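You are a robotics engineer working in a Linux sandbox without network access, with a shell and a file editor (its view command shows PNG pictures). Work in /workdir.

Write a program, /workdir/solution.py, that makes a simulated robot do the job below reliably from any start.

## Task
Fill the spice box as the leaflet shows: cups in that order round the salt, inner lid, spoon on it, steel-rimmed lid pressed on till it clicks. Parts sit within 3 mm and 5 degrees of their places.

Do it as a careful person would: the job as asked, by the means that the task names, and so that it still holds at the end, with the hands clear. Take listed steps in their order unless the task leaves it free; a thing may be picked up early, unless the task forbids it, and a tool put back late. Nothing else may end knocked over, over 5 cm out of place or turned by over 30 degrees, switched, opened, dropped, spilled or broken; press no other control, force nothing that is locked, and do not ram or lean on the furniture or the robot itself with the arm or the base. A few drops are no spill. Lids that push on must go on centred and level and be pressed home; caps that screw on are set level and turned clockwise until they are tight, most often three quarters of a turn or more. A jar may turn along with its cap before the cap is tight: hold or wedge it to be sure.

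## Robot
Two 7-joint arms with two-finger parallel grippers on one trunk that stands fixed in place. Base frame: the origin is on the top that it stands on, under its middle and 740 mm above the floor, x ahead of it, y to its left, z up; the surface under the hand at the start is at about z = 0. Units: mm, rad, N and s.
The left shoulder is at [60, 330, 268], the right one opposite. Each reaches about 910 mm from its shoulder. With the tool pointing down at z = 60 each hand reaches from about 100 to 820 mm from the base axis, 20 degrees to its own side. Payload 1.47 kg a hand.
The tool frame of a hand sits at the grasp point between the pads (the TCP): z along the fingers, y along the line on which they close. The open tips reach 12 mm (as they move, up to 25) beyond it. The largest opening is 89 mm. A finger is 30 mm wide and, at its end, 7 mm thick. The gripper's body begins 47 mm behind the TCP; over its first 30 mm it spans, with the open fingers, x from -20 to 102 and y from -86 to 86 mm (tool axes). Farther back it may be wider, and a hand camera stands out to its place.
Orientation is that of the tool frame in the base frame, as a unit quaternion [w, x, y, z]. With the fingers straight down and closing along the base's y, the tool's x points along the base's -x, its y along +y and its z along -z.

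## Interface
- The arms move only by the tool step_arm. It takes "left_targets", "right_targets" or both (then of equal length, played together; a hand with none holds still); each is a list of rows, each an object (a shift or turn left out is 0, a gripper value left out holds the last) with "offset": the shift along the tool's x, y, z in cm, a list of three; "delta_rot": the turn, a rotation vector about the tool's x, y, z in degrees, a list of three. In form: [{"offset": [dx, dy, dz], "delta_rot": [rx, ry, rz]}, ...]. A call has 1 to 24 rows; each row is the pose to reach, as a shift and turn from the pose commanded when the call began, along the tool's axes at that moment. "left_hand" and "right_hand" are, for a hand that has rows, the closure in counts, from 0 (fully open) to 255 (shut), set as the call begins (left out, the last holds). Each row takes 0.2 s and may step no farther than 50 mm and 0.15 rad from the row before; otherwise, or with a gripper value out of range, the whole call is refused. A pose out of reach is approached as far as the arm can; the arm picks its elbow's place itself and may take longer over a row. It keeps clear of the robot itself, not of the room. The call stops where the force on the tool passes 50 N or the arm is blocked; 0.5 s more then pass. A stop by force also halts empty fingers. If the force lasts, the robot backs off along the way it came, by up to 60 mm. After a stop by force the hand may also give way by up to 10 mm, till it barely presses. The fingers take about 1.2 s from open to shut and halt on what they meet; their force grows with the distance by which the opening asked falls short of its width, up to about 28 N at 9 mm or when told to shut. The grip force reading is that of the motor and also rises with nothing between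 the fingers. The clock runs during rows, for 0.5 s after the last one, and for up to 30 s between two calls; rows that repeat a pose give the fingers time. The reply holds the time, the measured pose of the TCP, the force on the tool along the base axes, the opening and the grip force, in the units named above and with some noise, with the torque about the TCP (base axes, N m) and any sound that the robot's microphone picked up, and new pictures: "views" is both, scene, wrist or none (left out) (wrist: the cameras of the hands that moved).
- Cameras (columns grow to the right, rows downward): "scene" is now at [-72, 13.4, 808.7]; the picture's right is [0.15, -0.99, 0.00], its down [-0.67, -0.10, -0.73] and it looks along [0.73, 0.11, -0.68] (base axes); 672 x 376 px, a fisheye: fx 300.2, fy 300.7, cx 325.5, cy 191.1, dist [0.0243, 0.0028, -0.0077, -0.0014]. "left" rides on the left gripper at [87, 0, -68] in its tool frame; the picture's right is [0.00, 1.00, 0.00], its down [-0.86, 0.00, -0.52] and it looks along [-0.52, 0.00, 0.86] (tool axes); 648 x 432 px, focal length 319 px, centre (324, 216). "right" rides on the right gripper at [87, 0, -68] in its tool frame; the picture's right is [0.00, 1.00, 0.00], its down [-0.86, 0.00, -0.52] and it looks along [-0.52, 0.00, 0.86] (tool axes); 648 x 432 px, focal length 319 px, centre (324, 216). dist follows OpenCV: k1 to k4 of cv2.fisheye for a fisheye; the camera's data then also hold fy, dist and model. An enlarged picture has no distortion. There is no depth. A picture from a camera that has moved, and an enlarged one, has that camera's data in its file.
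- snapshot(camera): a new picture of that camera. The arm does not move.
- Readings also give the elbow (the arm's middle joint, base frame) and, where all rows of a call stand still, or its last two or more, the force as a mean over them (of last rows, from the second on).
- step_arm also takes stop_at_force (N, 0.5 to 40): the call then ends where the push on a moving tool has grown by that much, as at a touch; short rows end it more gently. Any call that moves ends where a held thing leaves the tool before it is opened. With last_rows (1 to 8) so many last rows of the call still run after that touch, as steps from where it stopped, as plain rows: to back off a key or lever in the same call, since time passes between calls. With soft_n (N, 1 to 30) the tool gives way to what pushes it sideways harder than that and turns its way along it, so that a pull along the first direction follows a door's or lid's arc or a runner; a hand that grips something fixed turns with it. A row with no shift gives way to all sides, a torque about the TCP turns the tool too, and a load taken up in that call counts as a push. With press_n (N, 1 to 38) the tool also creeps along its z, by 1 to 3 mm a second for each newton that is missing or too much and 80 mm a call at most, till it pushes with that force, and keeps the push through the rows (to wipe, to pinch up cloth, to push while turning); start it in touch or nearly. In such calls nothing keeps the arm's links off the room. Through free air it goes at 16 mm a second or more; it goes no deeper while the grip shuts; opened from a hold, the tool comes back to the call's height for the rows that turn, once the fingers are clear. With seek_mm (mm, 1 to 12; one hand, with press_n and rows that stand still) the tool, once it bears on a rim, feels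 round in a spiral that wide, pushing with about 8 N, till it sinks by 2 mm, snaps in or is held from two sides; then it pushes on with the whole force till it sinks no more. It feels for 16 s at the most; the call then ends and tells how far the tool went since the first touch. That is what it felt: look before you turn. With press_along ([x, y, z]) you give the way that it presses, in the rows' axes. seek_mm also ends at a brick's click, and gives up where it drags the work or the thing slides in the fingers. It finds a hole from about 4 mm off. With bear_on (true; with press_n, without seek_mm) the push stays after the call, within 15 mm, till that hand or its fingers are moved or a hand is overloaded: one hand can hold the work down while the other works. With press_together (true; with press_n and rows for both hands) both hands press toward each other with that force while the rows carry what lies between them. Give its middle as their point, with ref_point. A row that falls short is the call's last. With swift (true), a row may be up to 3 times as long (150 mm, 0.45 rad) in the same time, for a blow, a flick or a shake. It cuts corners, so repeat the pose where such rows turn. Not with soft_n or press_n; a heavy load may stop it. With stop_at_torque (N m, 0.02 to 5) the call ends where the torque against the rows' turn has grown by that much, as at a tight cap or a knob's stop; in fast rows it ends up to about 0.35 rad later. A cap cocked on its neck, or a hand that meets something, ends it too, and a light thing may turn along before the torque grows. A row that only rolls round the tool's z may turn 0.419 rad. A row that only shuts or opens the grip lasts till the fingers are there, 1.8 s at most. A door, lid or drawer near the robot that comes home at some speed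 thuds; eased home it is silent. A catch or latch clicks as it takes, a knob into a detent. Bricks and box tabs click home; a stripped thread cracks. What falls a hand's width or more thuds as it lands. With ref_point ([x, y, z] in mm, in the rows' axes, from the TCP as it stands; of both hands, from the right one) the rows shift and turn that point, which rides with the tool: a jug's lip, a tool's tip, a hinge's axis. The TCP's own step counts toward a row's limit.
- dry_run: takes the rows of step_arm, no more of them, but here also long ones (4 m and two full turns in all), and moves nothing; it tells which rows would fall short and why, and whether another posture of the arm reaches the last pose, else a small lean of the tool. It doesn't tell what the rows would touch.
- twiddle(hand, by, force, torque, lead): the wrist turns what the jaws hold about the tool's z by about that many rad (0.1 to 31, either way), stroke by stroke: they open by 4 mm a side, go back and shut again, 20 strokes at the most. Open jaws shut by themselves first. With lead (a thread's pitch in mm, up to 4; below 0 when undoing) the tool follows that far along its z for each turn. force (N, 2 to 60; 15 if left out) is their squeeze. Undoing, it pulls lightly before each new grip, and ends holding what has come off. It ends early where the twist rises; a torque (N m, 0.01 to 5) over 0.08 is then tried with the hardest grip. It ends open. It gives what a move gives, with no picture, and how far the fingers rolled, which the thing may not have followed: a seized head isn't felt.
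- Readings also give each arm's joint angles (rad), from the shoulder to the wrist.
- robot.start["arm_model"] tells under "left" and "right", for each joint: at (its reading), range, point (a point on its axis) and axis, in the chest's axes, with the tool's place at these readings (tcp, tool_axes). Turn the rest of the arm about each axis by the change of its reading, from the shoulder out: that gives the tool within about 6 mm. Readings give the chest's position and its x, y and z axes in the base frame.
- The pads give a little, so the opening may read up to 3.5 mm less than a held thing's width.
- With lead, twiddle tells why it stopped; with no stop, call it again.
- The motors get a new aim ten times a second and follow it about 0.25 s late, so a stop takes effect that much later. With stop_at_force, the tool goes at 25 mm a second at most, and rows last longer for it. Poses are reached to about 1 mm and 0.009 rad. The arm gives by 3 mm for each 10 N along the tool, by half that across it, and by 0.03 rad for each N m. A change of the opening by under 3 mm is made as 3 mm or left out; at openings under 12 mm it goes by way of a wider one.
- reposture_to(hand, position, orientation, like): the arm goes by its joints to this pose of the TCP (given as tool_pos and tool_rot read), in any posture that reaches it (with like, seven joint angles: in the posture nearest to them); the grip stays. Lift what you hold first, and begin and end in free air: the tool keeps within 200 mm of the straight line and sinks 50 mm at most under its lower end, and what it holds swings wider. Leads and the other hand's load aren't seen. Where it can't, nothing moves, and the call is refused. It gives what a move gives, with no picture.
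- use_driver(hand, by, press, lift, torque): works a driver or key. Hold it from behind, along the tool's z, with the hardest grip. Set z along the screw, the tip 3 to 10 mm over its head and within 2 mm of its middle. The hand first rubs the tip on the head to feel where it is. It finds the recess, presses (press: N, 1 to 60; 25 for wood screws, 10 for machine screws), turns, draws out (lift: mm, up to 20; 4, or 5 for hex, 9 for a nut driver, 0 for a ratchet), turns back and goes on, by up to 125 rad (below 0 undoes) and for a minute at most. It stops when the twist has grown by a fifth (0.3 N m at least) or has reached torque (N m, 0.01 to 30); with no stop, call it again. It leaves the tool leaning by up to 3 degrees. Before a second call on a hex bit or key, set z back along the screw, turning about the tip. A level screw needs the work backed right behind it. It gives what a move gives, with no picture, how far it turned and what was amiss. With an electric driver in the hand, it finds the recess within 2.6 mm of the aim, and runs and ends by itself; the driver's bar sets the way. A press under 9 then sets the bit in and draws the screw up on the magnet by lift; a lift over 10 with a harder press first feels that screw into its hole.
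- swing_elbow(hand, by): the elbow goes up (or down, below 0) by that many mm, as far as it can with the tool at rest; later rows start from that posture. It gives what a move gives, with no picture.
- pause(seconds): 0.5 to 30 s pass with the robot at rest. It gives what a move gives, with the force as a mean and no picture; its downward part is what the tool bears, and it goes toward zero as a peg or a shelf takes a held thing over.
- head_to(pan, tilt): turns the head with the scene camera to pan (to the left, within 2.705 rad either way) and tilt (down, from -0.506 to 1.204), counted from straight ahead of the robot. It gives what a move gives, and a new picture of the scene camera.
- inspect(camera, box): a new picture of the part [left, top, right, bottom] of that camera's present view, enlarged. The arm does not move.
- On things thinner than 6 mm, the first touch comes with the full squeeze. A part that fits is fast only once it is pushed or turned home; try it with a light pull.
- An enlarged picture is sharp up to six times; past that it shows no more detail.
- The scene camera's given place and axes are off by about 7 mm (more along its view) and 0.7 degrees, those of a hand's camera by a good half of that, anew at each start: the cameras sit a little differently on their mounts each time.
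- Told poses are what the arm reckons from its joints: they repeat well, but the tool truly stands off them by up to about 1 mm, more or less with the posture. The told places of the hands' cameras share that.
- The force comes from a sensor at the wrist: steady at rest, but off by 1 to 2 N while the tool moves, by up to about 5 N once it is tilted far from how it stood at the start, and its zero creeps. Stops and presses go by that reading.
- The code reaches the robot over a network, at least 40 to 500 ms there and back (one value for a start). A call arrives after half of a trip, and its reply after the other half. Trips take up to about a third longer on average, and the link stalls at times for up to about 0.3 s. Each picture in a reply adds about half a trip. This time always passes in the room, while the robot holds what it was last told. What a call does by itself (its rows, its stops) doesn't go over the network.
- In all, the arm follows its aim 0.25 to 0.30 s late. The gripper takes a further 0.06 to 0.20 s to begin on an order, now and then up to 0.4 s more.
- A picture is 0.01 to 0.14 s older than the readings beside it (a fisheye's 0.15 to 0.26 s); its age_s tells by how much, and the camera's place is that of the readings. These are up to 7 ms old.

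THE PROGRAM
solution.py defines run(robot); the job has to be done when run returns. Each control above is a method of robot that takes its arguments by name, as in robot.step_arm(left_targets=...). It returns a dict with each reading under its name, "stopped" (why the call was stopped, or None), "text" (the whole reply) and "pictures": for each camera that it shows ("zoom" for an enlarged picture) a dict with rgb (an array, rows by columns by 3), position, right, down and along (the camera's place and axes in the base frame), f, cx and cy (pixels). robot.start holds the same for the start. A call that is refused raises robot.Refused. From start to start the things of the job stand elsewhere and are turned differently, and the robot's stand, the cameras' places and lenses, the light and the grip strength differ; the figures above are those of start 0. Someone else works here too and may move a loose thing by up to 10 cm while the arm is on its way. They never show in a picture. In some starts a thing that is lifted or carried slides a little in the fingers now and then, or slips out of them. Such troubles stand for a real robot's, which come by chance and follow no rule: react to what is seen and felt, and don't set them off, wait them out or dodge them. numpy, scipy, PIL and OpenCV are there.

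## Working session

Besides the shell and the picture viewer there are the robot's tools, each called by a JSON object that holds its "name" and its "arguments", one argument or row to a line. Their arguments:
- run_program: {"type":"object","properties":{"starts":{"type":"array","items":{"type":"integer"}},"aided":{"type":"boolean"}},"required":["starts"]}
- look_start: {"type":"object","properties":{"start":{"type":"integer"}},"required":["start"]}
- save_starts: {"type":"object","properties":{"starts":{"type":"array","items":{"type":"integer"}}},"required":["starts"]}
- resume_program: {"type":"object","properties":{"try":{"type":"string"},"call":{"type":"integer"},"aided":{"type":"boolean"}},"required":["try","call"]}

Start 0 reads:
t: 0.0
left_tool_pos: [394.4, 241.6, 268.9]
left_tool_rot: [0.0, -0.001, 1.0, 0.0]
left_wrist_force: [0.0, 0.0, 0.0]
left_torque: [0.0, 0.0, 0.0]
left_grip_width: 88.7
left_gripper_force: 0.1
left_joint angles: [0.92, -0.534, -0.548, 2.34, -0.279, 1.279, -2.621]
left_elbow: [14.9, 433.9, 542.9]
right_tool_pos: [491.3, -79.5, 363.3]
right_tool_rot: [0.0, 0.001, 1.0, 0.001]
right_wrist_force: [0.0, 0.0, 0.0]
right_torque: [0.0, 0.0, 0.0]
right_grip_width: 88.7
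right_gripper_force: 0.0
right_joint angles: [0.471, 0.079, 0.058, 1.56, -0.003, 1.503, -2.611]
right_elbow: [126.0, -293.0, 555.9]
chest position: [0.0, -0.0, 268.0]
chest axes: [[1.0, 0.0004, 0.0], [-0.0004, 1.0, 0.0], [0.0, 0.0, 1.0]]
head pan, tilt: [0.152, 0.745]
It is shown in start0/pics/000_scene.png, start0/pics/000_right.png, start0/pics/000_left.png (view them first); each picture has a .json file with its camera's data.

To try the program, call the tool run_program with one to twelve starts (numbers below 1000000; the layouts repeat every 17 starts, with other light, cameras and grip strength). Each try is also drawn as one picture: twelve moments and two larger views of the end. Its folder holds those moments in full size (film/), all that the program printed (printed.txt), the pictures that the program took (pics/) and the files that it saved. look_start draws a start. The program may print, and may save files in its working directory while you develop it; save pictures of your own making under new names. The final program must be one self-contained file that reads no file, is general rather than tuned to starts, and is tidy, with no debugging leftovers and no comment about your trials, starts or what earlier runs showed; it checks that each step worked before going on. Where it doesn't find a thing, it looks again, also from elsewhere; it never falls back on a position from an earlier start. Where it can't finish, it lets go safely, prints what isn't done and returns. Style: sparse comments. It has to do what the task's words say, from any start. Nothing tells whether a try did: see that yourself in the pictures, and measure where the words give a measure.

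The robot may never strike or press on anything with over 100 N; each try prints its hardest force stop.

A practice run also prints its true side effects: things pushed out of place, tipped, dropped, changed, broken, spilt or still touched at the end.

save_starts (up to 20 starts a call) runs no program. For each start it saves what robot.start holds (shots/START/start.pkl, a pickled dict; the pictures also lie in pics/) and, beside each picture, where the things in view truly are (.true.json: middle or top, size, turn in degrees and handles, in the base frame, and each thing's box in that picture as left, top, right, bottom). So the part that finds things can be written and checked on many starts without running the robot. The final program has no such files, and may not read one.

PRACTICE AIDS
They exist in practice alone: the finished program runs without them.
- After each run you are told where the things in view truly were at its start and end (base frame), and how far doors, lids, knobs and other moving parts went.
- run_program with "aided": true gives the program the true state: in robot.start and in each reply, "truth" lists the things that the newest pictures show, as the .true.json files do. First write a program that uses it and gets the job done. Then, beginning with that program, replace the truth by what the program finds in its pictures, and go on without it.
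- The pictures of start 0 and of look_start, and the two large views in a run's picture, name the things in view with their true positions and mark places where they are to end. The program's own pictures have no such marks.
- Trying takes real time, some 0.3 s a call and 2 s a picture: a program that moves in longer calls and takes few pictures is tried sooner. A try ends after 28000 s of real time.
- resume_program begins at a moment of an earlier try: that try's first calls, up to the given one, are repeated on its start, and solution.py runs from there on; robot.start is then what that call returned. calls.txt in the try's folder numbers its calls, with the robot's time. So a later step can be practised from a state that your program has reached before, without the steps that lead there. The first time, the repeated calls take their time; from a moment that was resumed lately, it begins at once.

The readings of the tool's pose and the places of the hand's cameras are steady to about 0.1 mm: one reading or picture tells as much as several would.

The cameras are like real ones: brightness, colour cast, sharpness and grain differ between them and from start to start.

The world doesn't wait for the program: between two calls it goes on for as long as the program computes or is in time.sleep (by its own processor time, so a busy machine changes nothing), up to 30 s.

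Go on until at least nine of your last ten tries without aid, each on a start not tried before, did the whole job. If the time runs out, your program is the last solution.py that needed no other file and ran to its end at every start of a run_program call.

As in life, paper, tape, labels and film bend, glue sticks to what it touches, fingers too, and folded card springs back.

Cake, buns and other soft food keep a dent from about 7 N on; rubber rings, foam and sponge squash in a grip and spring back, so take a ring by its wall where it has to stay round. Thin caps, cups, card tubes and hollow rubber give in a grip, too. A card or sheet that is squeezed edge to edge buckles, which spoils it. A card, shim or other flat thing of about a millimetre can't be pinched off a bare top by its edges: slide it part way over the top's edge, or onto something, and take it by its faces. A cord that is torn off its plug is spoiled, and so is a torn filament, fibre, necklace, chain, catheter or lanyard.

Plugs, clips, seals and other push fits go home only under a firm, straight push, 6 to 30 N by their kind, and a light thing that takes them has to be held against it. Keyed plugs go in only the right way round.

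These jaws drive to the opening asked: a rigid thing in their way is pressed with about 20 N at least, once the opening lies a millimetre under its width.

```bash
cd /workdir; ls -laR . | head -50; for f in start0/pics/*.json; do echo $f; cat $f; echo; done; nproc; free -g; python3 -c "import cv2, scipy, numpy, sys; print(cv2.__version__, scipy.__version__, numpy.__version__, sys.version)"
```

```text
.:
total 16
drwxr-xr-x  4 agent agent 4096 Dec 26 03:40 .
drwxr-xr-x 22 root  root  4096 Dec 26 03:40 ..
drwxr-xr-x  2 agent agent 4096 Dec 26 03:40 pics
drwxr-xr-x  3 agent agent 4096 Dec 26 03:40 start0

./pics:
total 8
drwxr-xr-x 2 agent agent 4096 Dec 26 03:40 .
drwxr-xr-x 4 agent agent 4096 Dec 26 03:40 ..

./start0:
total 12
drwxr-xr-x 3 agent agent 4096 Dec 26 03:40 .
drwxr-xr-x 4 agent agent 4096 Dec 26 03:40 ..
drwxr-xr-x 2 agent agent 4096 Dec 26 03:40 pics

./start0/pics:
total 1112
drwxr-xr-x 2 agent agent   4096 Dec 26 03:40 .
drwxr-xr-x 3 agent agent   4096 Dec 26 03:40 ..
-rw-r--r-- 1 agent agent    194 Jan  1  1970 000_left.json
-rw-r--r-- 1 agent agent 343944 Jan  1  1970 000_left.png
-rw-r--r-- 1 agent agent    194 Jan  1  1970 000_right.json
-rw-r--r-- 1 agent agent 389428 Jan  1  1970 000_right.png
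-rw-r--r-- 1 agent agent    270 Jan  1  1970 000_scene.json
-rw-r--r-- 1 agent agent 377802 Jan  1  1970 000_scene.png
start0/pics/000_left.json
{"position": [307.8, 242.2, 337.3], "right": [-0.0006, 1.0, -0.0017], "down": [0.8561, 0.0013, 0.5168], "along": [0.5168, -0.0011, -0.8561], "f": 319.0, "cx": 324.0, "cy": 216.0, "age_s": 0.053}
start0/pics/000_right.json
{"position": [404.6, -78.9, 431.0], "right": [0.0023, 1.0, -0.0004], "down": [0.8559, -0.0018, 0.5172], "along": [0.5172, -0.0015, -0.8559], "f": 319.0, "cx": 324.0, "cy": 216.0, "age_s": 0.045}
start0/pics/000_scene.json
{"position": [-72.0, 13.4, 808.7], "right": [0.1514, -0.9885, 0.0], "down": [-0.6708, -0.1027, -0.7345], "along": [0.726, 0.1112, -0.6786], "f": 300.2, "cx": 325.5, "cy": 191.1, "fy": 300.7, "dist": [0.0243, 0.0028, -0.0077, -0.0014], "model": "fisheye", "age_s": 0.183}
2
               total        used        free      shared  buff/cache   available
Mem:               3           0           3           0           0           3
Swap:              0           0           0
4.12.0 1.16.1 2.3.5 3.13.15 (main, Aug  5 2026, 12:25:43) [GCC 15.3.0]
```

View /workdir/start0/pics/000_scene.png

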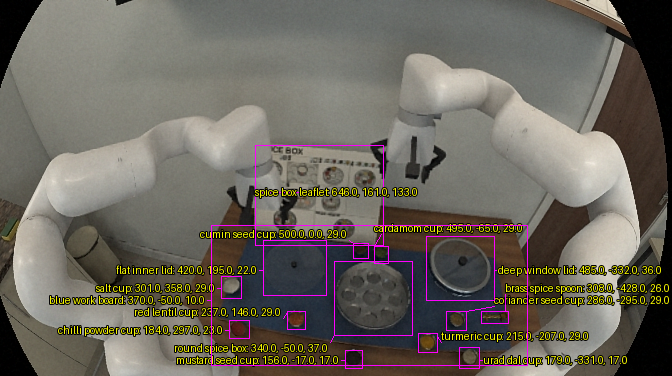

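View /workdir/start0/pics/000_right.png

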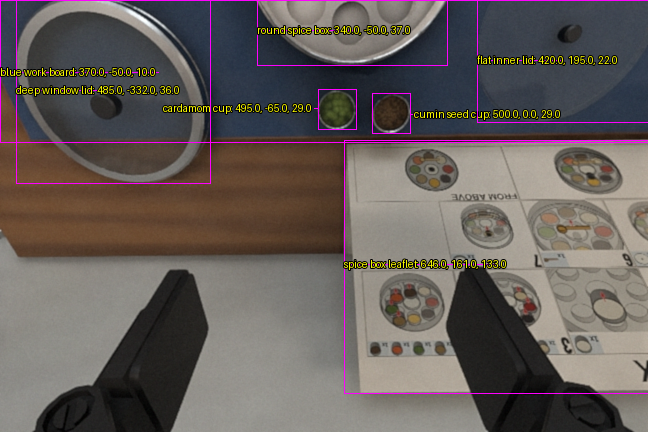

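View /workdir/start0/pics/000_left.png

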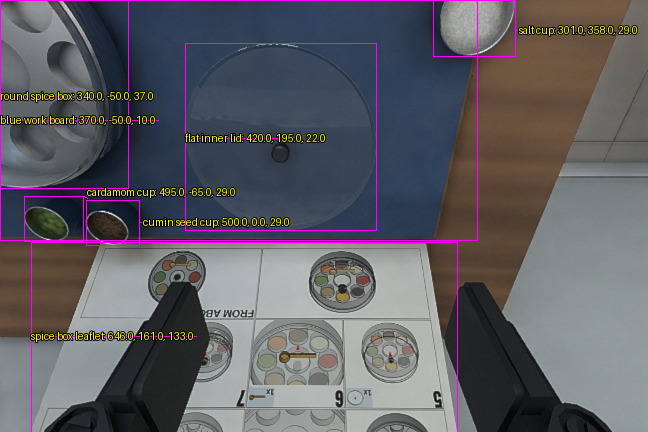

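{"name": "save_starts", "arguments": {
  "starts": [0,1,2,3,4,5,6,7,8,9,10,11,12,13,14,15,16]
}}

```text
shots/0: start.pkl, pics/000_scene.true.json, pics/000_right.true.json, pics/000_left.true.json
shots/1: start.pkl, pics/000_scene.true.json, pics/000_right.true.json, pics/000_left.true.json
shots/2: start.pkl, pics/000_scene.true.json, pics/000_right.true.json, pics/000_left.true.json
shots/3: start.pkl, pics/000_scene.true.json, pics/000_right.true.json, pics/000_left.true.json
shots/4: start.pkl, pics/000_scene.true.json, pics/000_right.true.json, pics/000_left.true.json
shots/5: start.pkl, pics/000_scene.true.json, pics/000_right.true.json, pics/000_left.true.json
shots/6: start.pkl, pics/000_scene.true.json, pics/000_right.true.json, pics/000_left.true.json
shots/7: start.pkl, pics/000_scene.true.json, pics/000_right.true.json, pics/000_left.true.json
shots/8: start.pkl, pics/000_scene.true.json, pics/000_right.true.json, pics/000_left.true.json
shots/9: start.pkl, pics/000_scene.true.json, pics/000_right.true.json, pics/000_left.true.json
shots/10: start.pkl, pics/000_scene.true.json, pics/000_right.true.json, pics/000_left.true.json
shots/11: start.pkl, pics/000_scene.true.json, pics/000_right.true.json, pics/000_left.true.json
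shots/12: start.pkl, pics/000_scene.true.json, pics/000_right.true.json, pics/000_left.true.json
shots/13: start.pkl, pics/000_scene.true.json, pics/000_right.true.json, pics/000_left.true.json
shots/14: start.pkl, pics/000_scene.true.json, pics/000_right.true.json, pics/000_left.true.json
shots/15: start.pkl, pics/000_scene.true.json, pics/000_right.true.json, pics/000_left.true.json
shots/16: start.pkl, pics/000_scene.true.json, pics/000_right.true.json, pics/000_left.true.json
```

{"name": "look_start", "arguments": {
  "start": 1
}}

```text
t: 0.0
left_tool_pos: [381.7, 86.5, 325.3]
left_tool_rot: [-0.001, -0.001, 1.0, 0.001]
left_wrist_force: [0.0, 0.0, 0.0]
left_torque: [0.0, 0.0, 0.0]
left_grip_width: 88.7
left_gripper_force: 0.0
left_joint angles: [0.834, -0.258, -0.162, 2.026, -0.044, 1.374, -2.454]
left_elbow: [50.0, 353.9, 564.9]
right_tool_pos: [464.6, -353.0, 285.2]
right_tool_rot: [-0.001, 0.0, 1.0, 0.0]
right_wrist_force: [0.0, 0.0, 0.0]
right_torque: [0.0, 0.0, 0.0]
right_grip_width: 88.7
right_gripper_force: 0.1
right_joint angles: [1.19, -0.55, -1.012, 2.108, -0.469, 1.372, -2.789]
right_elbow: [53.0, -467.0, 532.0]
chest position: [-0.0, -0.1, 268.2]
chest axes: [[1.0, 0.0004, 0.0], [-0.0004, 1.0, 0.0], [0.0, 0.0, 1.0]]
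head pan, tilt: [-0.428, 1.201]
pictures: runs/002_start1/pics/000_scene.png, runs/002_start1/pics/000_right.png, runs/002_start1/pics/000_left.png
```

```bash
cd /workdir; ls -R shots/0 runs; cat shots/0/pics/000_scene.true.json; echo; python3 -c "
import pickle
s=pickle.load(open('shots/0/start.pkl','rb'))
for k,v in s.items():
    if k=='pictures':
        for c,p in v.items(): print(c,{a:(b.shape if hasattr(b,'shape') else b) for a,b in p.items()})
    else: print(k,repr(v))
"
```

```text
runs:
002_start1

runs/002_start1:
pics

runs/002_start1/pics:
000_left.json
000_left.png
000_right.json
000_right.png
000_scene.json
000_scene.png

shots/0:
pics
start.pkl

shots/0/pics:
000_left.json
000_left.png
000_left.true.json
000_right.json
000_right.png
000_right.true.json
000_scene.json
000_scene.png
000_scene.true.json
{"time_s": 0.0, "things": [{"name": "round spice box", "centre": [340.0, -50.0, 37.0], "size": [212.0, 212.0, 50.0], "yaw": -90.0, "tilt": 0, "foot_top_z": [12.0, 62.0], "box": [334, 261, 412, 335]}, {"name": "turmeric cup", "centre": [215.0, -207.0, 29.0], "size": [44.0, 42.0, 34.0], "yaw": 28.0, "tilt": 0, "foot_top_z": [12.0, 46.0], "box": [418, 333, 437, 352]}, {"name": "mustard seed cup", "centre": [156.0, -17.0, 17.0], "size": [44.0, 42.0, 34.0], "yaw": -114.0, "tilt": 0, "foot_top_z": [0.0, 34.0], "box": [345, 350, 362, 368]}, {"name": "chilli powder cup", "centre": [184.0, 297.0, 23.0], "size": [44.0, 42.0, 34.0], "yaw": -128.0, "tilt": 27, "foot_top_z": [-6.0, 52.0], "box": [229, 320, 249, 338]}, {"name": "urad dal cup", "centre": [179.0, -331.0, 17.0], "size": [44.0, 42.0, 34.0], "yaw": 117.0, "tilt": 0, "foot_top_z": [0.0, 34.0], "box": [459, 347, 479, 368]}, {"name": "cumin seed cup", "centre": [500.0, 0.0, 29.0], "size": [44.0, 42.0, 34.0], "yaw":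 -90.0, "tilt": 0, "foot_top_z": [12.0, 46.0], "box": [353, 243, 368, 258]}, {"name": "red lentil cup", "centre": [237.0, 146.0, 29.0], "size": [44.0, 42.0, 34.0], "yaw": 2.0, "tilt": 0, "foot_top_z": [12.0, 46.0], "box": [287, 311, 305, 329]}, {"name": "cardamom cup", "centre": [495.0, -65.0, 29.0], "size": [44.0, 42.0, 34.0], "yaw": -103.0, "tilt": 0, "foot_top_z": [12.0, 46.0], "box": [374, 246, 388, 263]}, {"name": "coriander seed cup", "centre": [286.0, -295.0, 29.0], "size": [44.0, 42.0, 34.0], "yaw": 171.0, "tilt": 0, "foot_top_z": [12.0, 46.0], "box": [446, 311, 466, 330]}, {"name": "salt cup", "centre": [301.0, 358.0, 29.0], "size": [56.0, 54.0, 34.0], "yaw": 158.0, "tilt": 0, "foot_top_z": [12.0, 46.0], "box": [221, 276, 241, 298]}, {"name": "flat inner lid", "centre": [420.0, 195.0, 22.0], "size": [197.0, 197.0, 21.0], "yaw": -90.0, "tilt": 0, "foot_top_z": [12.0, 33.0], "box": [263, 240, 326, 295]}, {"name": "brass spice spoon", "centre": [308.0, -428.0, 26.0], "size": [82.0, 24.0, 11.0], "yaw": -90.0, "tilt": 0, "foot_top_z": [20.0, 31.0], "box": [481, 311, 508, 323]}, {"name": "deep window lid", "centre": [485.0, -332.0, 36.0], "size": [214.0, 214.0, 48.0], "yaw": 22.0, "tilt": 0, "foot_top_z": [12.0, 60.0], "box": [426, 236, 494, 300]}, {"name": "spice box leaflet", "centre": [646.0, 161.0, 133.0], "size": [420.0, 193.0, 265.0], "yaw": -90.0, "tilt": 0, "foot_top_z": [0.0, 265.0], "box": [255, 145, 383, 245]}, {"name": "blue work board", "centre": [370.0, -50.0, 10.0], "size": [860.0, 340.0, 20.0], "yaw": -90.0, "tilt": 0, "foot_top_z": [0.0, 20.0], "box": [211, 225, 527, 365]}]}
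stopped None
text 't: 0.0\nleft_tool_pos: [394.4, 241.6, 268.9]\nleft_tool_rot: [0.0, -0.001, 1.0, 0.0]\nleft_wrist_force: [0.0, 0.0, 0.0]\nleft_torque: [0.0, 0.0, 0.0]\nleft_grip_width: 88.7\nleft_gripper_force: 0.1\nleft_joint angles: [0.92, -0.534, -0.548, 2.34, -0.279, 1.279, -2.621]\nleft_elbow: [14.9, 433.9, 542.9]\nright_tool_pos: [491.3, -79.5, 363.3]\nright_tool_rot: [0.0, 0.001, 1.0, 0.001]\nright_wrist_force: [0.0, 0.0, 0.0]\nright_torque: [0.0, 0.0, 0.0]\nright_grip_width: 88.7\nright_gripper_force: 0.0\nright_joint angles: [0.471, 0.079, 0.058, 1.56, -0.003, 1.503, -2.611]\nright_elbow: [126.0, -293.0, 555.9]\nchest position: [0.0, -0.0, 268.0]\nchest axes: [[1.0, 0.0004, 0.0], [-0.0004, 1.0, 0.0], [0.0, 0.0, 1.0]]\nhead pan, tilt: [0.152, 0.745]'
t 0.0
left_tool_pos [394.4, 241.6, 268.9]
left_tool_rot [0.0, -0.001, 1.0, 0.0]
left_wrist_force [0.0, 0.0, 0.0]
left_torque [0.0, 0.0, 0.0]
left_grip_width 88.7
left_gripper_force 0.1
left_joint angles [0.92, -0.534, -0.548, 2.34, -0.279, 1.279, -2.621]
left_elbow [14.9, 433.9, 542.9]
right_tool_pos [491.3, -79.5, 363.3]
right_tool_rot [0.0, 0.001, 1.0, 0.001]
right_wrist_force [0.0, 0.0, 0.0]
right_torque [0.0, 0.0, 0.0]
right_grip_width 88.7
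right_gripper_force 0.0
right_joint angles [0.471, 0.079, 0.058, 1.56, -0.003, 1.503, -2.611]
right_elbow [126.0, -293.0, 555.9]
chest position [0.0, -0.0, 268.0]
chest axes [[1.0, 0.0004, 0.0], [-0.0004, 1.0, 0.0], [0.0, 0.0, 1.0]]
head pan, tilt [0.152, 0.745]
scene {'position': (3,), 'right': (3,), 'down': (3,), 'along': (3,), 'f': 300.2, 'cx': 325.5, 'cy': 191.1, 'fy': 300.7, 'dist': (4,), 'model': 'fisheye', 'age_s': 0.183, 'rgb': (376, 672, 3)}
right {'position': (3,), 'right': (3,), 'down': (3,), 'along': (3,), 'f': 319.0, 'cx': 324.0, 'cy': 216.0, 'age_s': 0.045, 'rgb': (432, 648, 3)}
left {'position': (3,), 'right': (3,), 'down': (3,), 'along': (3,), 'f': 319.0, 'cx': 324.0, 'cy': 216.0, 'age_s': 0.053, 'rgb': (432, 648, 3)}
arm_model {'left': {'at': [0.92049, -0.53355, -0.54734, 2.34101, -0.2796, 1.27933, -2.62131], 'range': [[-3.05433, 3.05433], [-2.02458, 2.05949], [-3.05433, 3.05433], [-0.05236, 3.15905], [-3.05433, 3.05433], [-1.65806, 3.10669], [-3.05433, 3.05433]], 'point': [[60.0, 330.0, 0.0], [60.0, 330.0, 0.0], [-30.2, 448.6, 252.3], [14.9, 434.4, 275.1], [328.8, 279.4, 247.9], [328.8, 279.4, 247.9], [394.7, 241.7, 150.9]], 'axis': [[0.0, 0.0, -1.0], [0.7959, 0.6054, 0.0], [0.3079, -0.4049, -0.861], [0.4084, 0.8736, -0.2647], [-0.8312, 0.4758, 0.2877], [0.4966, 0.868, -0.0004], [0.0005, 0.0002, 1.0]], 'slides': [False, False, False, False, False, False, False], 'tcp': [394.7, 241.7, 1.1], 'tool_axes': [[-1.0, -0.0006, 0.0005], [-0.0006, 1.0, -0.0002], [-0.0005, -0.0002, -1.0]]}, 'right': {'at': [0.47141, 0.07906, 0.0576, 1.56015, -0.00384, 1.50186, -2.61066], 'range': [[-3.05433, 3.05433], [-2.02458, 2.05949], [-3.05433, 3.05433], [-0.05236, 3.15905], [-3.05433, 3.05433], [-1.65806, 3.10669], [-3.05433, 3.05433]], 'point': [[60.0, -330.0, 0.0], [60.0,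 -330.0, 0.0], [80.6, -319.5, 292.1], [125.8, -293.1, 288.0], [425.5, -118.2, 342.0], [425.5, -118.2, 342.0], [491.1, -79.8, 245.0]], 'axis': [[0.0, 0.0, 1.0], [-0.4541, 0.8909, 0.0], [0.0703, 0.0359, 0.9969], [-0.5045, 0.8634, 0.0045], [0.8612, 0.5036, -0.0682], [-0.5048, 0.8633, 0.0007], [0.0003, 0.001, -1.0]], 'slides': [False, False, False, False, False, False, False], 'tcp': [491.2, -79.6, 95.2], 'tool_axes': [[-1.0, 0.0019, -0.0003], [0.0019, 1.0, 0.001], [0.0003, 0.001, -1.0]]}}
```

View /workdir/runs/002_start1/pics/000_scene.png

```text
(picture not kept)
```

```bash
cd /workdir; cat > tab.py <<'E'
import json,pickle,glob,sys
for s in map(int,sys.argv[1:]):
    T={}
    for c in ['scene','left','right']:
        for t in json.load(open(f'shots/{s}/pics/000_{c}.true.json'))['things']:
            T[t['name']]=t
    st=pickle.load(open(f'shots/{s}/start.pkl','rb'))
    print('==',s,st['left_tool_pos'],st['right_tool_pos'],st['text'].split('\n')[-1], st['pictures']['scene']['position'], st['chest position'] if 'chest position' in st else '')
    for n in sorted(T):
        t=T[n]; print(f"   {n[:14]:14s}",[int(v) for v in t['centre']],int(t['yaw']),t['tilt'] or '', [int(v) for v in t['size']] if s<2 else '', {k:v for k,v in t.items() if k not in ('name','centre','size','yaw','tilt','foot_top_z','box')} or '')
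E
python3 tab.py 0 1 2 3 4 5 6 7 8 9 10 11 12 13 14 15 16
```

```text
== 0 [394.4, 241.6, 268.9] [491.3, -79.5, 363.3] head pan, tilt: [0.152, 0.745] [-72.   13.4 808.7] [0.0, -0.0, 268.0]
   blue work boar [370, -50, 10] -90  [860, 340, 20] 
   brass spice sp [308, -428, 26] -90  [82, 24, 11] 
   cardamom cup   [495, -65, 29] -103  [44, 42, 34] 
   chilli powder  [184, 297, 23] -128 27 [44, 42, 34] 
   coriander seed [286, -295, 29] 171  [44, 42, 34] 
   cumin seed cup [500, 0, 29] -90  [44, 42, 34] 
   deep window li [485, -332, 36] 22  [214, 214, 48] 
   flat inner lid [420, 195, 22] -90  [197, 197, 21] 
   mustard seed c [156, -17, 17] -114  [44, 42, 34] 
   red lentil cup [237, 146, 29] 2  [44, 42, 34] 
   round spice bo [340, -50, 37] -90  [212, 212, 50] 
   salt cup       [301, 358, 29] 158  [56, 54, 34] 
   spice box leaf [646, 161, 133] -90  [420, 193, 265] 
   turmeric cup   [215, -207, 29] 28  [44, 42, 34] 
   urad dal cup   [179, -331, 17] 117  [44, 42, 34] 
== 1 [381.7, 86.5, 325.3] [464.6, -353.0, 285.2] head pan, tilt: [-0.428, 1.201] [-103.4  -25.8  766.3] [-0.0, -0.1, 268.2]
   blue work boar [370, -150, 10] -90  [860, 340, 20] 
   brass spice sp [308, -528, 26] -90  [82, 24, 11] 
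   cardamom cup   [509, -192, 29] 73  [44, 42, 34] 
   chilli powder  [254, 79, 29] -96  [44, 42, 34] 
   coriander seed [152, -238, 17] -83  [44, 42, 34] 
   cumin seed cup [484, -52, 29] 168  [44, 42, 34] 
   deep window li [480, -381, 36] 90  [214, 214, 48] 
   flat inner lid [420, 95, 22] -90  [197, 197, 21] 
   mustard seed c [215, 215, 29] 87  [44, 42, 34] 
   red lentil cup [172, 15, 17] -103  [44, 42, 34] 
   round spice bo [340, -150, 37] -90  [212, 212, 50] 
   salt cup       [233, 294, 25] 171 23 [56, 54, 34] 
   spice box leaf [645, 50, 133] -90  [420, 193, 265] 
   turmeric cup   [217, -576, 29] -70  [44, 42, 34] 
== 2 [395.1, 241.8, 292.8] [382.5, -87.0, 348.9] head pan, tilt: [-0.016, 0.951] [-82.6  -1.2 791.7] [-0.2, -0.1, 268.1]
   blue work boar [370, -50, 10] -90   
   brass spice sp [308, -428, 26] -90   
   cardamom cup   [559, -147, 22] -172 24  
   chilli powder  [181, 40, 22] 101 23  
   coriander seed [185, -102, 23] 37 29  
   cumin seed cup [489, 14, 29] 14   
   deep window li [425, -295, 36] -90   
   flat inner lid [420, 195, 22] -90   
   mustard seed c [174, 172, 17] 60   
   red lentil cup [272, 277, 29] 138   
   round spice bo [340, -50, 37] -90   
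   salt cup       [217, 378, 29] -173   
   spice box leaf [645, 150, 133] -90   
   turmeric cup   [174, -294, 17] 2   
   urad dal cup   [166, -415, 17] 98   
== 3 [367.7, 134.3, 348.6] [336.4, -199.7, 356.6] head pan, tilt: [-0.265, 0.742] [-73.9 -23.5 809.1] [0.1, -0.1, 268.1]
   blue work boar [370, -100, 10] -90   
   brass spice sp [308, -478, 26] -90   
   cardamom cup   [500, -150, 29] -90   
   chilli powder  [181, 49, 22] -77 24  
   coriander seed [159, -99, 17] -79   
   cumin seed cup [500, -50, 29] -90   
   deep window li [505, -379, 36] -47   
   flat inner lid [432, 202, 22] 93   
   mustard seed c [254, 164, 29] 150   
   red lentil cup [256, 294, 29] 72   
   round spice bo [340, -100, 37] -90   
   salt cup       [167, 148, 17] 5   
   spice box leaf [645, 100, 133] -90   
   turmeric cup   [207, -265, 29] 122   
   urad dal cup   [209, -494, 29] -113   
== 4 [385.2, 71.0, 325.3] [389.7, -250.1, 299.9] head pan, tilt: [-0.661, 1.075] [-105.8  -42.1  782.5] [0.0, 0.1, 268.0]
   blue work boar [370, -150, 10] -90   
   brass spice sp [308, -528, 26] -90   
   cardamom cup   [520, -244, 29] 52   
   chilli powder  [150, 70, 17] 136   
   cumin seed cup [486, -63, 29] -108   
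   deep window li [468, -434, 36] 102   
   flat inner lid [420, 95, 22] -90   
   mustard seed c [146, -32, 17] -105   
   red lentil cup [244, 152, 29] -172   
   round spice bo [340, -150, 37] -90   
   salt cup       [294, 295, 24] -134 22  
   spice box leaf [645, 50, 133] -90   
   turmeric cup   [176, -184, 17] 45   
   urad dal cup   [205, -569, 29] -128   
== 5 [486.6, 88.3, 327.1] [390.0, -249.2, 338.1] head pan, tilt: [-0.009, 0.93] [-81.4  -0.8 793.2] [-0.0, 0.1, 267.9]
   blue work boar [370, -150, 10] -90   
   brass spice sp [308, -528, 26] -90   
   cardamom cup   [500, -200, 29] -90   
   chilli powder  [172, 228, 17] 131   
   coriander seed [207, -337, 29] -170   
   cumin seed cup [498, -85, 29] 84   
   deep window li [495, -399, 36] -15   
   flat inner lid [420, 95, 22] -90   
   mustard seed c [234, 64, 29] 79   
   red lentil cup [160, 6, 17] 73   
   round spice bo [340, -150, 37] -90   
   salt cup       [154, 115, 17] -14   
   spice box leaf [645, 50, 133] -90   
   urad dal cup   [181, -549, 17] -73   
== 6 [388.2, 251.7, 318.6] [446.5, -121.9, 270.3] head pan, tilt: [-0.436, 1.157] [-103.5  -26.4  777.2] [-0.1, -0.2, 268.0]
   blue work boar [370, -50, 10] -90   
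   brass spice sp [308, -428, 26] -90   
   cardamom cup   [503, -175, 29] -174   
   chilli powder  [147, 260, 17] -15   
   coriander seed [212, -304, 29] -173   
   cumin seed cup [500, 0, 29] -90   
   deep window li [486, -364, 36] 28   
   flat inner lid [420, 195, 22] -90   
   mustard seed c [176, 137, 17] 31   
   red lentil cup [242, 78, 29] -3   
   round spice bo [352, -67, 37] 178   
   salt cup       [318, 368, 29] 34   
   spice box leaf [645, 150, 133] -90   
   turmeric cup   [170, -33, 17] -96   
   urad dal cup   [153, -204, 17] -93   
== 7 [381.7, 83.9, 308.2] [404.5, -298.2, 276.1] head pan, tilt: [-0.365, 0.745] [-76.7 -31.8 808.8] [0.0, 0.1, 268.0]
   blue work boar [370, -150, 10] -90   
   brass spice sp [308, -528, 26] -90   
   cardamom cup   [461, -313, 29] 102   
   chilli powder  [204, 167, 29] -158   
   coriander seed [245, -343, 29] 170   
   cumin seed cup [500, -100, 29] -90   
   deep window li [446, -494, 36] -1   
   flat inner lid [420, 95, 22] -90   
   mustard seed c [151, 74, 17] -4   
   red lentil cup [180, -71, 22] 100 22  
   round spice bo [340, -150, 37] -90   
   salt cup       [259, 266, 29] 145   
   spice box leaf [645, 50, 133] -90   
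   urad dal cup   [250, -420, 29] 67   
== 8 [438.3, 261.4, 301.7] [366.1, -138.6, 336.6] head pan, tilt: [-0.082, 1.054] [-90.1  -5.8 784. ] [0.0, -0.1, 268.1]
   blue work boar [370, -50, 10] -90   
   brass spice sp [308, -428, 26] -90   
   cardamom cup   [488, -67, 29] -9   
   chilli powder  [175, 288, 17] 102   
   coriander seed [235, -469, 29] -153   
   cumin seed cup [510, 29, 29] -91   
   deep window li [458, -345, 36] -93   
   flat inner lid [420, 195, 22] -90   
   mustard seed c [235, 114, 29] -135   
   red lentil cup [179, 24, 17] 46   
   round spice bo [340, -50, 37] -90   
   salt cup       [205, 207, 29] -2   
   spice box leaf [645, 150, 133] -90   
   turmeric cup   [152, -248, 17] -143   
   urad dal cup   [222, -402, 29] 87   
== 9 [358.7, 427.1, 330.6] [390.3, 34.4, 328.9] head pan, tilt: [0.415, 0.754] [-78.9  35.7 808. ] [0.1, -0.0, 267.8]
   blue work boar [370, 150, 10] -90   
   brass spice sp [308, -228, 26] -90   
   cardamom cup   [505, 47, 29] -106   
   chilli powder  [258, 318, 29] 115   
   coriander seed [148, -86, 17] -130   
   cumin seed cup [494, 218, 29] -54   
   deep window li [500, -152, 36] 86   
   flat inner lid [417, 426, 22] -2   
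   red lentil cup [169, 67, 17] 21   
   round spice bo [340, 150, 37] -90   
   salt cup       [242, 546, 29] 140   
   spice box leaf [648, 354, 133] -90   
   turmeric cup   [175, 195, 17] 102   
   urad dal cup   [210, -206, 29] -68   
== 10 [407.4, 219.6, 331.0] [438.8, -147.8, 280.5] head pan, tilt: [-0.435, 1.192] [-105.9  -25.1  775.1] [0.1, -0.2, 268.1]
   blue work boar [370, -50, 10] -90   
   brass spice sp [308, -428, 26] -90   
   cardamom cup   [505, -64, 29] -16   
   chilli powder  [173, 21, 17] -179   
   coriander seed [249, -432, 29] 109   
   cumin seed cup [497, 34, 29] -27   
   deep window li [478, -328, 36] 76   
   flat inner lid [420, 195, 22] -90   
   mustard seed c [283, 211, 29] 2   
   red lentil cup [154, 183, 17] 159   
   round spice bo [340, -50, 37] -90   
   salt cup       [215, 356, 29] 118   
   spice box leaf [645, 150, 133] -90   
   turmeric cup   [179, -39, 17] -10   
   urad dal cup   [180, -231, 17] 70   
== 11 [541.7, 82.2, 277.5] [396.4, -238.7, 329.5] head pan, tilt: [-0.654, 1.201] [-113.2  -35.8  774.6] [0.0, -0.0, 267.8]
   blue work boar [370, -150, 10] -90   
   brass spice sp [308, -528, 26] -90   
   cardamom cup   [490, -168, 29] 85   
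   chilli powder  [164, 213, 17] -29   
   coriander seed [218, -455, 29] -180   
   cumin seed cup [506, -60, 29] -95   
   deep window li [489, -469, 36] -63   
   flat inner lid [420, 95, 22] -90   
   mustard seed c [149, 122, 17] -26   
   red lentil cup [170, -32, 17] 57   
   round spice bo [340, -150, 37] -90   
   salt cup       [246, 254, 29] 12   
   spice box leaf [645, 50, 133] -90   
   turmeric cup   [180, -154, 22] -58 23  
   urad dal cup   [213, -565, 29] 141   
== 12 [443.8, 131.9, 267.6] [435.9, -259.4, 335.5] head pan, tilt: [-0.099, 0.857] [-77.3  -8.2 799.2] [0.0, 0.0, 268.0]
   blue work boar [370, -50, 10] -90   
   brass spice sp [308, -428, 26] -90   
   cardamom cup   [492, -59, 29] 84   
   chilli powder  [179, 15, 22] 180 21  
   coriander seed [177, -424, 17] -144   
   cumin seed cup [487, 42, 29] 6   
   deep window li [462, -393, 36] 11   
   flat inner lid [420, 195, 22] -90   
   mustard seed c [246, 325, 29] 68   
   red lentil cup [160, 74, 17] -81   
   round spice bo [340, -50, 37] -90   
   salt cup       [153, 193, 17] 88   
   spice box leaf [645, 150, 133] -90   
   turmeric cup   [246, -307, 29] 113   
   urad dal cup   [173, -278, 17] 63   
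== 13 [382.4, 260.3, 321.5] [665.3, -330.0, 216.3] head pan, tilt: [-0.077, 1.201] [-101.3   -4.5  774.6] [0.0, -0.0, 267.9]
   blue work boar [370, -50, 10] -90   
   cardamom cup   [532, -157, 29] 159   
   chilli powder  [171, 179, 17] -46   
   coriander seed [168, -118, 17] -171   
   cumin seed cup [500, 0, 29] -90   
   deep window li [495, -348, 36] 174   
   flat inner lid [420, 195, 22] -90   
   mustard seed c [180, 20, 22] 163 23  
   red lentil cup [277, 181, 29] 145   
   round spice bo [340, -50, 37] -90   
   salt cup       [221, 372, 29] 87   
   spice box leaf [645, 150, 133] -90   
   turmeric cup   [207, -241, 29] -62   
   urad dal cup   [170, -329, 17] 114   
== 14 [382.8, 82.1, 331.3] [342.4, -311.7, 345.2] head pan, tilt: [0.178, 1.196] [-101.6   10.4  774.8] [-0.1, 0.1, 268.1]
   blue work boar [370, -150, 10] -90   
   brass spice sp [308, -528, 26] -90   
   cardamom cup   [523, -219, 29] 116   
   chilli powder  [168, 135, 17] 101   
   coriander seed [249, -348, 29] 167   
   cumin seed cup [500, -100, 29] -90   
   deep window li [502, -440, 36] -166   
   flat inner lid [420, 95, 22] -90   
   mustard seed c [176, 229, 17] 82   
   red lentil cup [153, 42, 17] 28   
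   round spice bo [340, -150, 37] -90   
   salt cup       [275, 82, 29] -73   
   spice box leaf [650, 67, 133] -90   
   turmeric cup   [151, -144, 17] 98   
== 15 [354.8, 297.3, 364.1] [387.5, -62.5, 337.1] head pan, tilt: [-0.374, 1.082] [-96.5 -25.  782.1] [-0.1, 0.1, 268.0]
   blue work boar [370, 50, 10] -90   
   brass spice sp [308, -328, 26] -90   
   cardamom cup   [559, -38, 22] 94 23  
   chilli powder  [181, 3, 17] 169   
   coriander seed [186, -362, 23] -78 32  
   cumin seed cup [494, 132, 29] 119   
   deep window li [506, -223, 36] 52   
   flat inner lid [420, 295, 22] -90   
   mustard seed c [156, 248, 17] -20   
   red lentil cup [147, 106, 17] -19   
   round spice bo [340, 50, 37] -90   
   salt cup       [316, 450, 29] -69   
   spice box leaf [647, 247, 133] -89   
   turmeric cup   [173, -248, 17] 176   
   urad dal cup   [147, -81, 17] -93   
== 16 [372.8, 120.1, 320.7] [355.3, -164.3, 348.4] head pan, tilt: [0.278, 1.201] [-103.3   16.1  774.6] [0.0, 0.1, 268.1]
   blue work boar [370, -50, 10] -90   
   brass spice sp [308, -428, 26] -90   
   cardamom cup   [509, -134, 29] 93   
   chilli powder  [166, -205, 17] 21   
   coriander seed [213, -301, 29] 64   
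   cumin seed cup [500, 0, 29] -90   
   deep window li [482, -354, 36] 127   
   flat inner lid [420, 195, 22] -90   
   mustard seed c [162, 376, 20] 80 84  
   red lentil cup [299, 398, 22] -15 24  
   round spice bo [340, -50, 37] -90   
   salt cup       [165, 207, 17] -169   
   spice box leaf [645, 150, 133] -90   
   turmeric cup   [247, -411, 29] -100   
   urad dal cup   [223, -518, 20] 174 83  
```

```bash
cd /workdir; cat > solution.py <<'E'
import numpy as np
def run(robot):
    r = robot.head_to(pan=0.15, tilt=0.75)
    print(r['text'])
    r = robot.inspect(camera='scene', box=[250,140,390,250])
    print(r['text']); print({k:(v.shape if hasattr(v,'shape') else v) for k,v in r['pictures']['zoom'].items()})
    r = robot.inspect(camera='scene', box=[325,255,425,340])
    r = robot.inspect(camera='scene', box=[420,230,520,330])
    r = robot.inspect(camera='scene', box=[210,230,330,345])
    r = robot.inspect(camera='right', box=[340,140,648,400])
    print({k:(v.shape if hasattr(v,'shape') else v) for k,v in r['pictures']['zoom'].items()})
    r = robot.inspect(camera='left', box=[80,240,440,432])
    r = robot.inspect(camera='left', box=[120,240,240,320])
    print({k:(v.shape if hasattr(v,'shape') else v) for k,v in r['pictures']['zoom'].items()})
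    print([a for a in dir(robot) if not a.startswith('__')])
E
```

```text
(no output)
```

{"name": "run_program", "arguments": {
  "starts": [0],
  "aided": true
}}

```text
start 0: the program ran to its end; ended at 3 s after 8 calls; force stops 0; side effects: none; picture: runs/003_start0/film.png
truly, at the start (base frame, mm): round spice box middle [340.0, -50.0, 37.0], turned -90.0 degrees; turmeric cup middle [215.0, -207.0, 29.0], turned 28.0 degrees; mustard seed cup middle [156.0, -17.0, 17.0], turned -114.0 degrees; chilli powder cup middle [184.0, 297.0, 23.0], turned -128.0 degrees; urad dal cup middle [179.0, -331.0, 17.0], turned 117.0 degrees; cumin seed cup middle [500.0, 0.0, 29.0], turned -90.0 degrees; red lentil cup middle [237.0, 146.0, 29.0], turned 2.0 degrees; cardamom cup middle [495.0, -65.0, 29.0], turned -103.0 degrees; coriander seed cup middle [286.0, -295.0, 29.0], turned 171.0 degrees; salt cup middle [301.0, 358.0, 29.0], turned 158.0 degrees; flat inner lid middle [420.0, 195.0, 22.0], turned -90.0 degrees; brass spice spoon middle [308.0, -428.0, 26.0], turned -90.0 degrees; deep window lid middle [485.0, -332.0, 36.0], turned 22.0 degrees; spice box leaflet middle [646.0, 161.0, 133.0], turned -90.0 degrees; blue work board middle [370.0, -50.0, 10.0], turned -90.0 degrees
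truly, at the end (base frame, mm): round spice box middle [340.0, -50.0, 37.0], turned -90.0 degrees; turmeric cup middle [215.0, -207.0, 29.0], turned 28.0 degrees; mustard seed cup middle [156.0, -17.0, 17.0], turned -114.0 degrees; chilli powder cup middle [184.0, 297.0, 23.0], turned -128.0 degrees; urad dal cup middle [179.0, -331.0, 17.0], turned 117.0 degrees; cumin seed cup middle [500.0, 0.0, 29.0], turned -90.0 degrees; red lentil cup middle [237.0, 146.0, 29.0], turned 2.0 degrees; cardamom cup middle [495.0, -65.0, 29.0], turned -103.0 degrees; coriander seed cup middle [286.0, -295.0, 29.0], turned 171.0 degrees; salt cup middle [301.0, 358.0, 29.0], turned 158.0 degrees; flat inner lid middle [420.0, 195.0, 22.0], turned -90.0 degrees; brass spice spoon middle [308.0, -428.0, 26.0], turned -90.0 degrees; deep window lid middle [485.0, -332.0, 36.0], turned 22.0 degrees; spice box leaflet middle [646.0, 161.0, 133.0], turned -90.0 degrees; blue work board middle [370.0, -50.0, 10.0], turned -90.0 degrees
t: 1.2
left_tool_pos: [394.5, 241.5, 268.9]
left_tool_rot: [0.0, 0.0, 1.0, 0.0]
left_wrist_force: [0.0, -0.1, 0.0]
left_torque: [0.01, -0.01, 0.0]
left_grip_width: 88.7
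left_gripper_force: 0.0
left_joint angles: [0.92, -0.534, -0.548, 2.34, -0.279, 1.279, -2.621]
left_elbow: [14.9, 433.9, 542.9]
right_tool_pos: [491.3, -79.7, 363.3]
right_tool_rot: [0.0, 0.001, 1.0, 0.001]
right_wrist_force: [-0.1, -0.1, -0.1]
right_torque: [0.01, -0.01, 0.0]
right_grip_width: 88.7
right_gripper_force: 0.1
right_joint angles: [0.471, 0.079, 0.058, 1.56, -0.003, 1.501, -2.611]
right_elbow: [126.0, -293.0, 555.9]
chest position: [0.0, -0.0, 268.0]
chest axes: [[1.0, 0.0, 0.0], [0.0, 1.0, 0.0], [0.0, 0.0, 1.0]]
head pan, tilt: [0.152, 0.749]
4.66 times; it has an f, cx and cy of its own
{'position': (3,), 'right': (3,), 'down': (3,), 'along': (3,), 'f': 1399.2, 'cx': 363.0, 'cy': 316.8, 'age_s': 0.203, 'rgb': (672, 672, 3)}
{'position': (3,), 'right': (3,), 'down': (3,), 'along': (3,), 'f': 530.1, 'cx': 109.7, 'cy': 126.3, 'age_s': 0.04, 'rgb': (432, 648, 3)}
{'position': (3,), 'right': (3,), 'down': (3,), 'along': (3,), 'f': 1722.7, 'cx': 1101.6, 'cy': -129.6, 'age_s': 0.047, 'rgb': (432, 648, 3)}
['Refused', '_answer', '_n', 'start']
```

```bash
cd /workdir; ls -R runs/003_start0; cat runs/003_start0/calls.txt
```

```text
runs/003_start0:
calls.txt
film
film.png
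pics
printed.txt
solution.py

runs/003_start0/film:
00_0s.png
01_0s.png
02_0s.png
03_1s.png
04_1s.png
05_1s.png
06_1s.png
07_1s.png
08_1s.png
09_3s.png
10_3s.png
11_3s.png

runs/003_start0/pics:
000_left.json
000_left.png
000_right.json
000_right.png
000_scene.json
000_scene.png
001_scene.json
001_scene.png
002_zoom.json
002_zoom.png
003_zoom.json
003_zoom.png
004_zoom.json
004_zoom.png
005_zoom.json
005_zoom.png
006_zoom.json
006_zoom.png
007_zoom.json
007_zoom.png
008_zoom.json
008_zoom.png
1 1.2 s head_to
2 1.4 s inspect
3 1.6 s inspect
4 1.8 s inspect
5 2.0 s inspect
6 2.3 s inspect
7 2.5 s inspect
8 2.7 s inspect
```

View /workdir/runs/003_start0/film.png

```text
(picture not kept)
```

View /workdir/runs/003_start0/pics/002_zoom.png

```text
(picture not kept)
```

View /workdir/runs/003_start0/pics/003_zoom.png

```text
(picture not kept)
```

View /workdir/runs/003_start0/pics/004_zoom.png

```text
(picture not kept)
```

View /workdir/runs/003_start0/pics/005_zoom.png

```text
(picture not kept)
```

View /workdir/runs/003_start0/pics/008_zoom.png

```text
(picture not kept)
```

```bash
cd /workdir; cat > m.py <<'E'
import cv2, numpy as np, sys
def montage(ims, cols, size=None):
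    if size: ims=[cv2.resize(i,size,interpolation=cv2.INTER_AREA if size[0]<i.shape[1] else cv2.INTER_CUBIC) for i in ims]
    h,w=ims[0].shape[:2]
    rows=(len(ims)+cols-1)//cols
    M=np.zeros((rows*h,cols*w,3),np.uint8)
    for k,i in enumerate(ims): M[k//cols*h:k//cols*h+h,k%cols*w:k%cols*w+w]=i
    return M
if __name__=='__main__':
    out,cols,w=sys.argv[1],int(sys.argv[2]),int(sys.argv[3])
    ims=[cv2.imread(f) for f in sys.argv[4:]]
    h=int(ims[0].shape[0]*w/ims[0].shape[1])
    ims=[cv2.resize(i,(w,h),interpolation=cv2.INTER_AREA) for i in ims]
    for i,f in zip(ims,sys.argv[4:]): cv2.putText(i,f.split('/')[-1][:-4][:14],(3,12),0,0.4,(0,255,255),1)
    cv2.imwrite(out,montage(ims,cols))
E
python3 - <<'E'
import cv2,pickle,numpy as np
from m import montage
ims=[]
for s in range(17):
    st=pickle.load(open(f'shots/{s}/start.pkl','rb'))
    i=st['pictures']['left']['rgb'][::-1,::-1,::-1].copy()
    cv2.putText(i,str(s),(5,25),0,1,(0,255,255),2)
    ims.append(i)
cv2.imwrite('v.png',montage(ims[:16],4,(432,288)))
E
```

```text
(no output)
```

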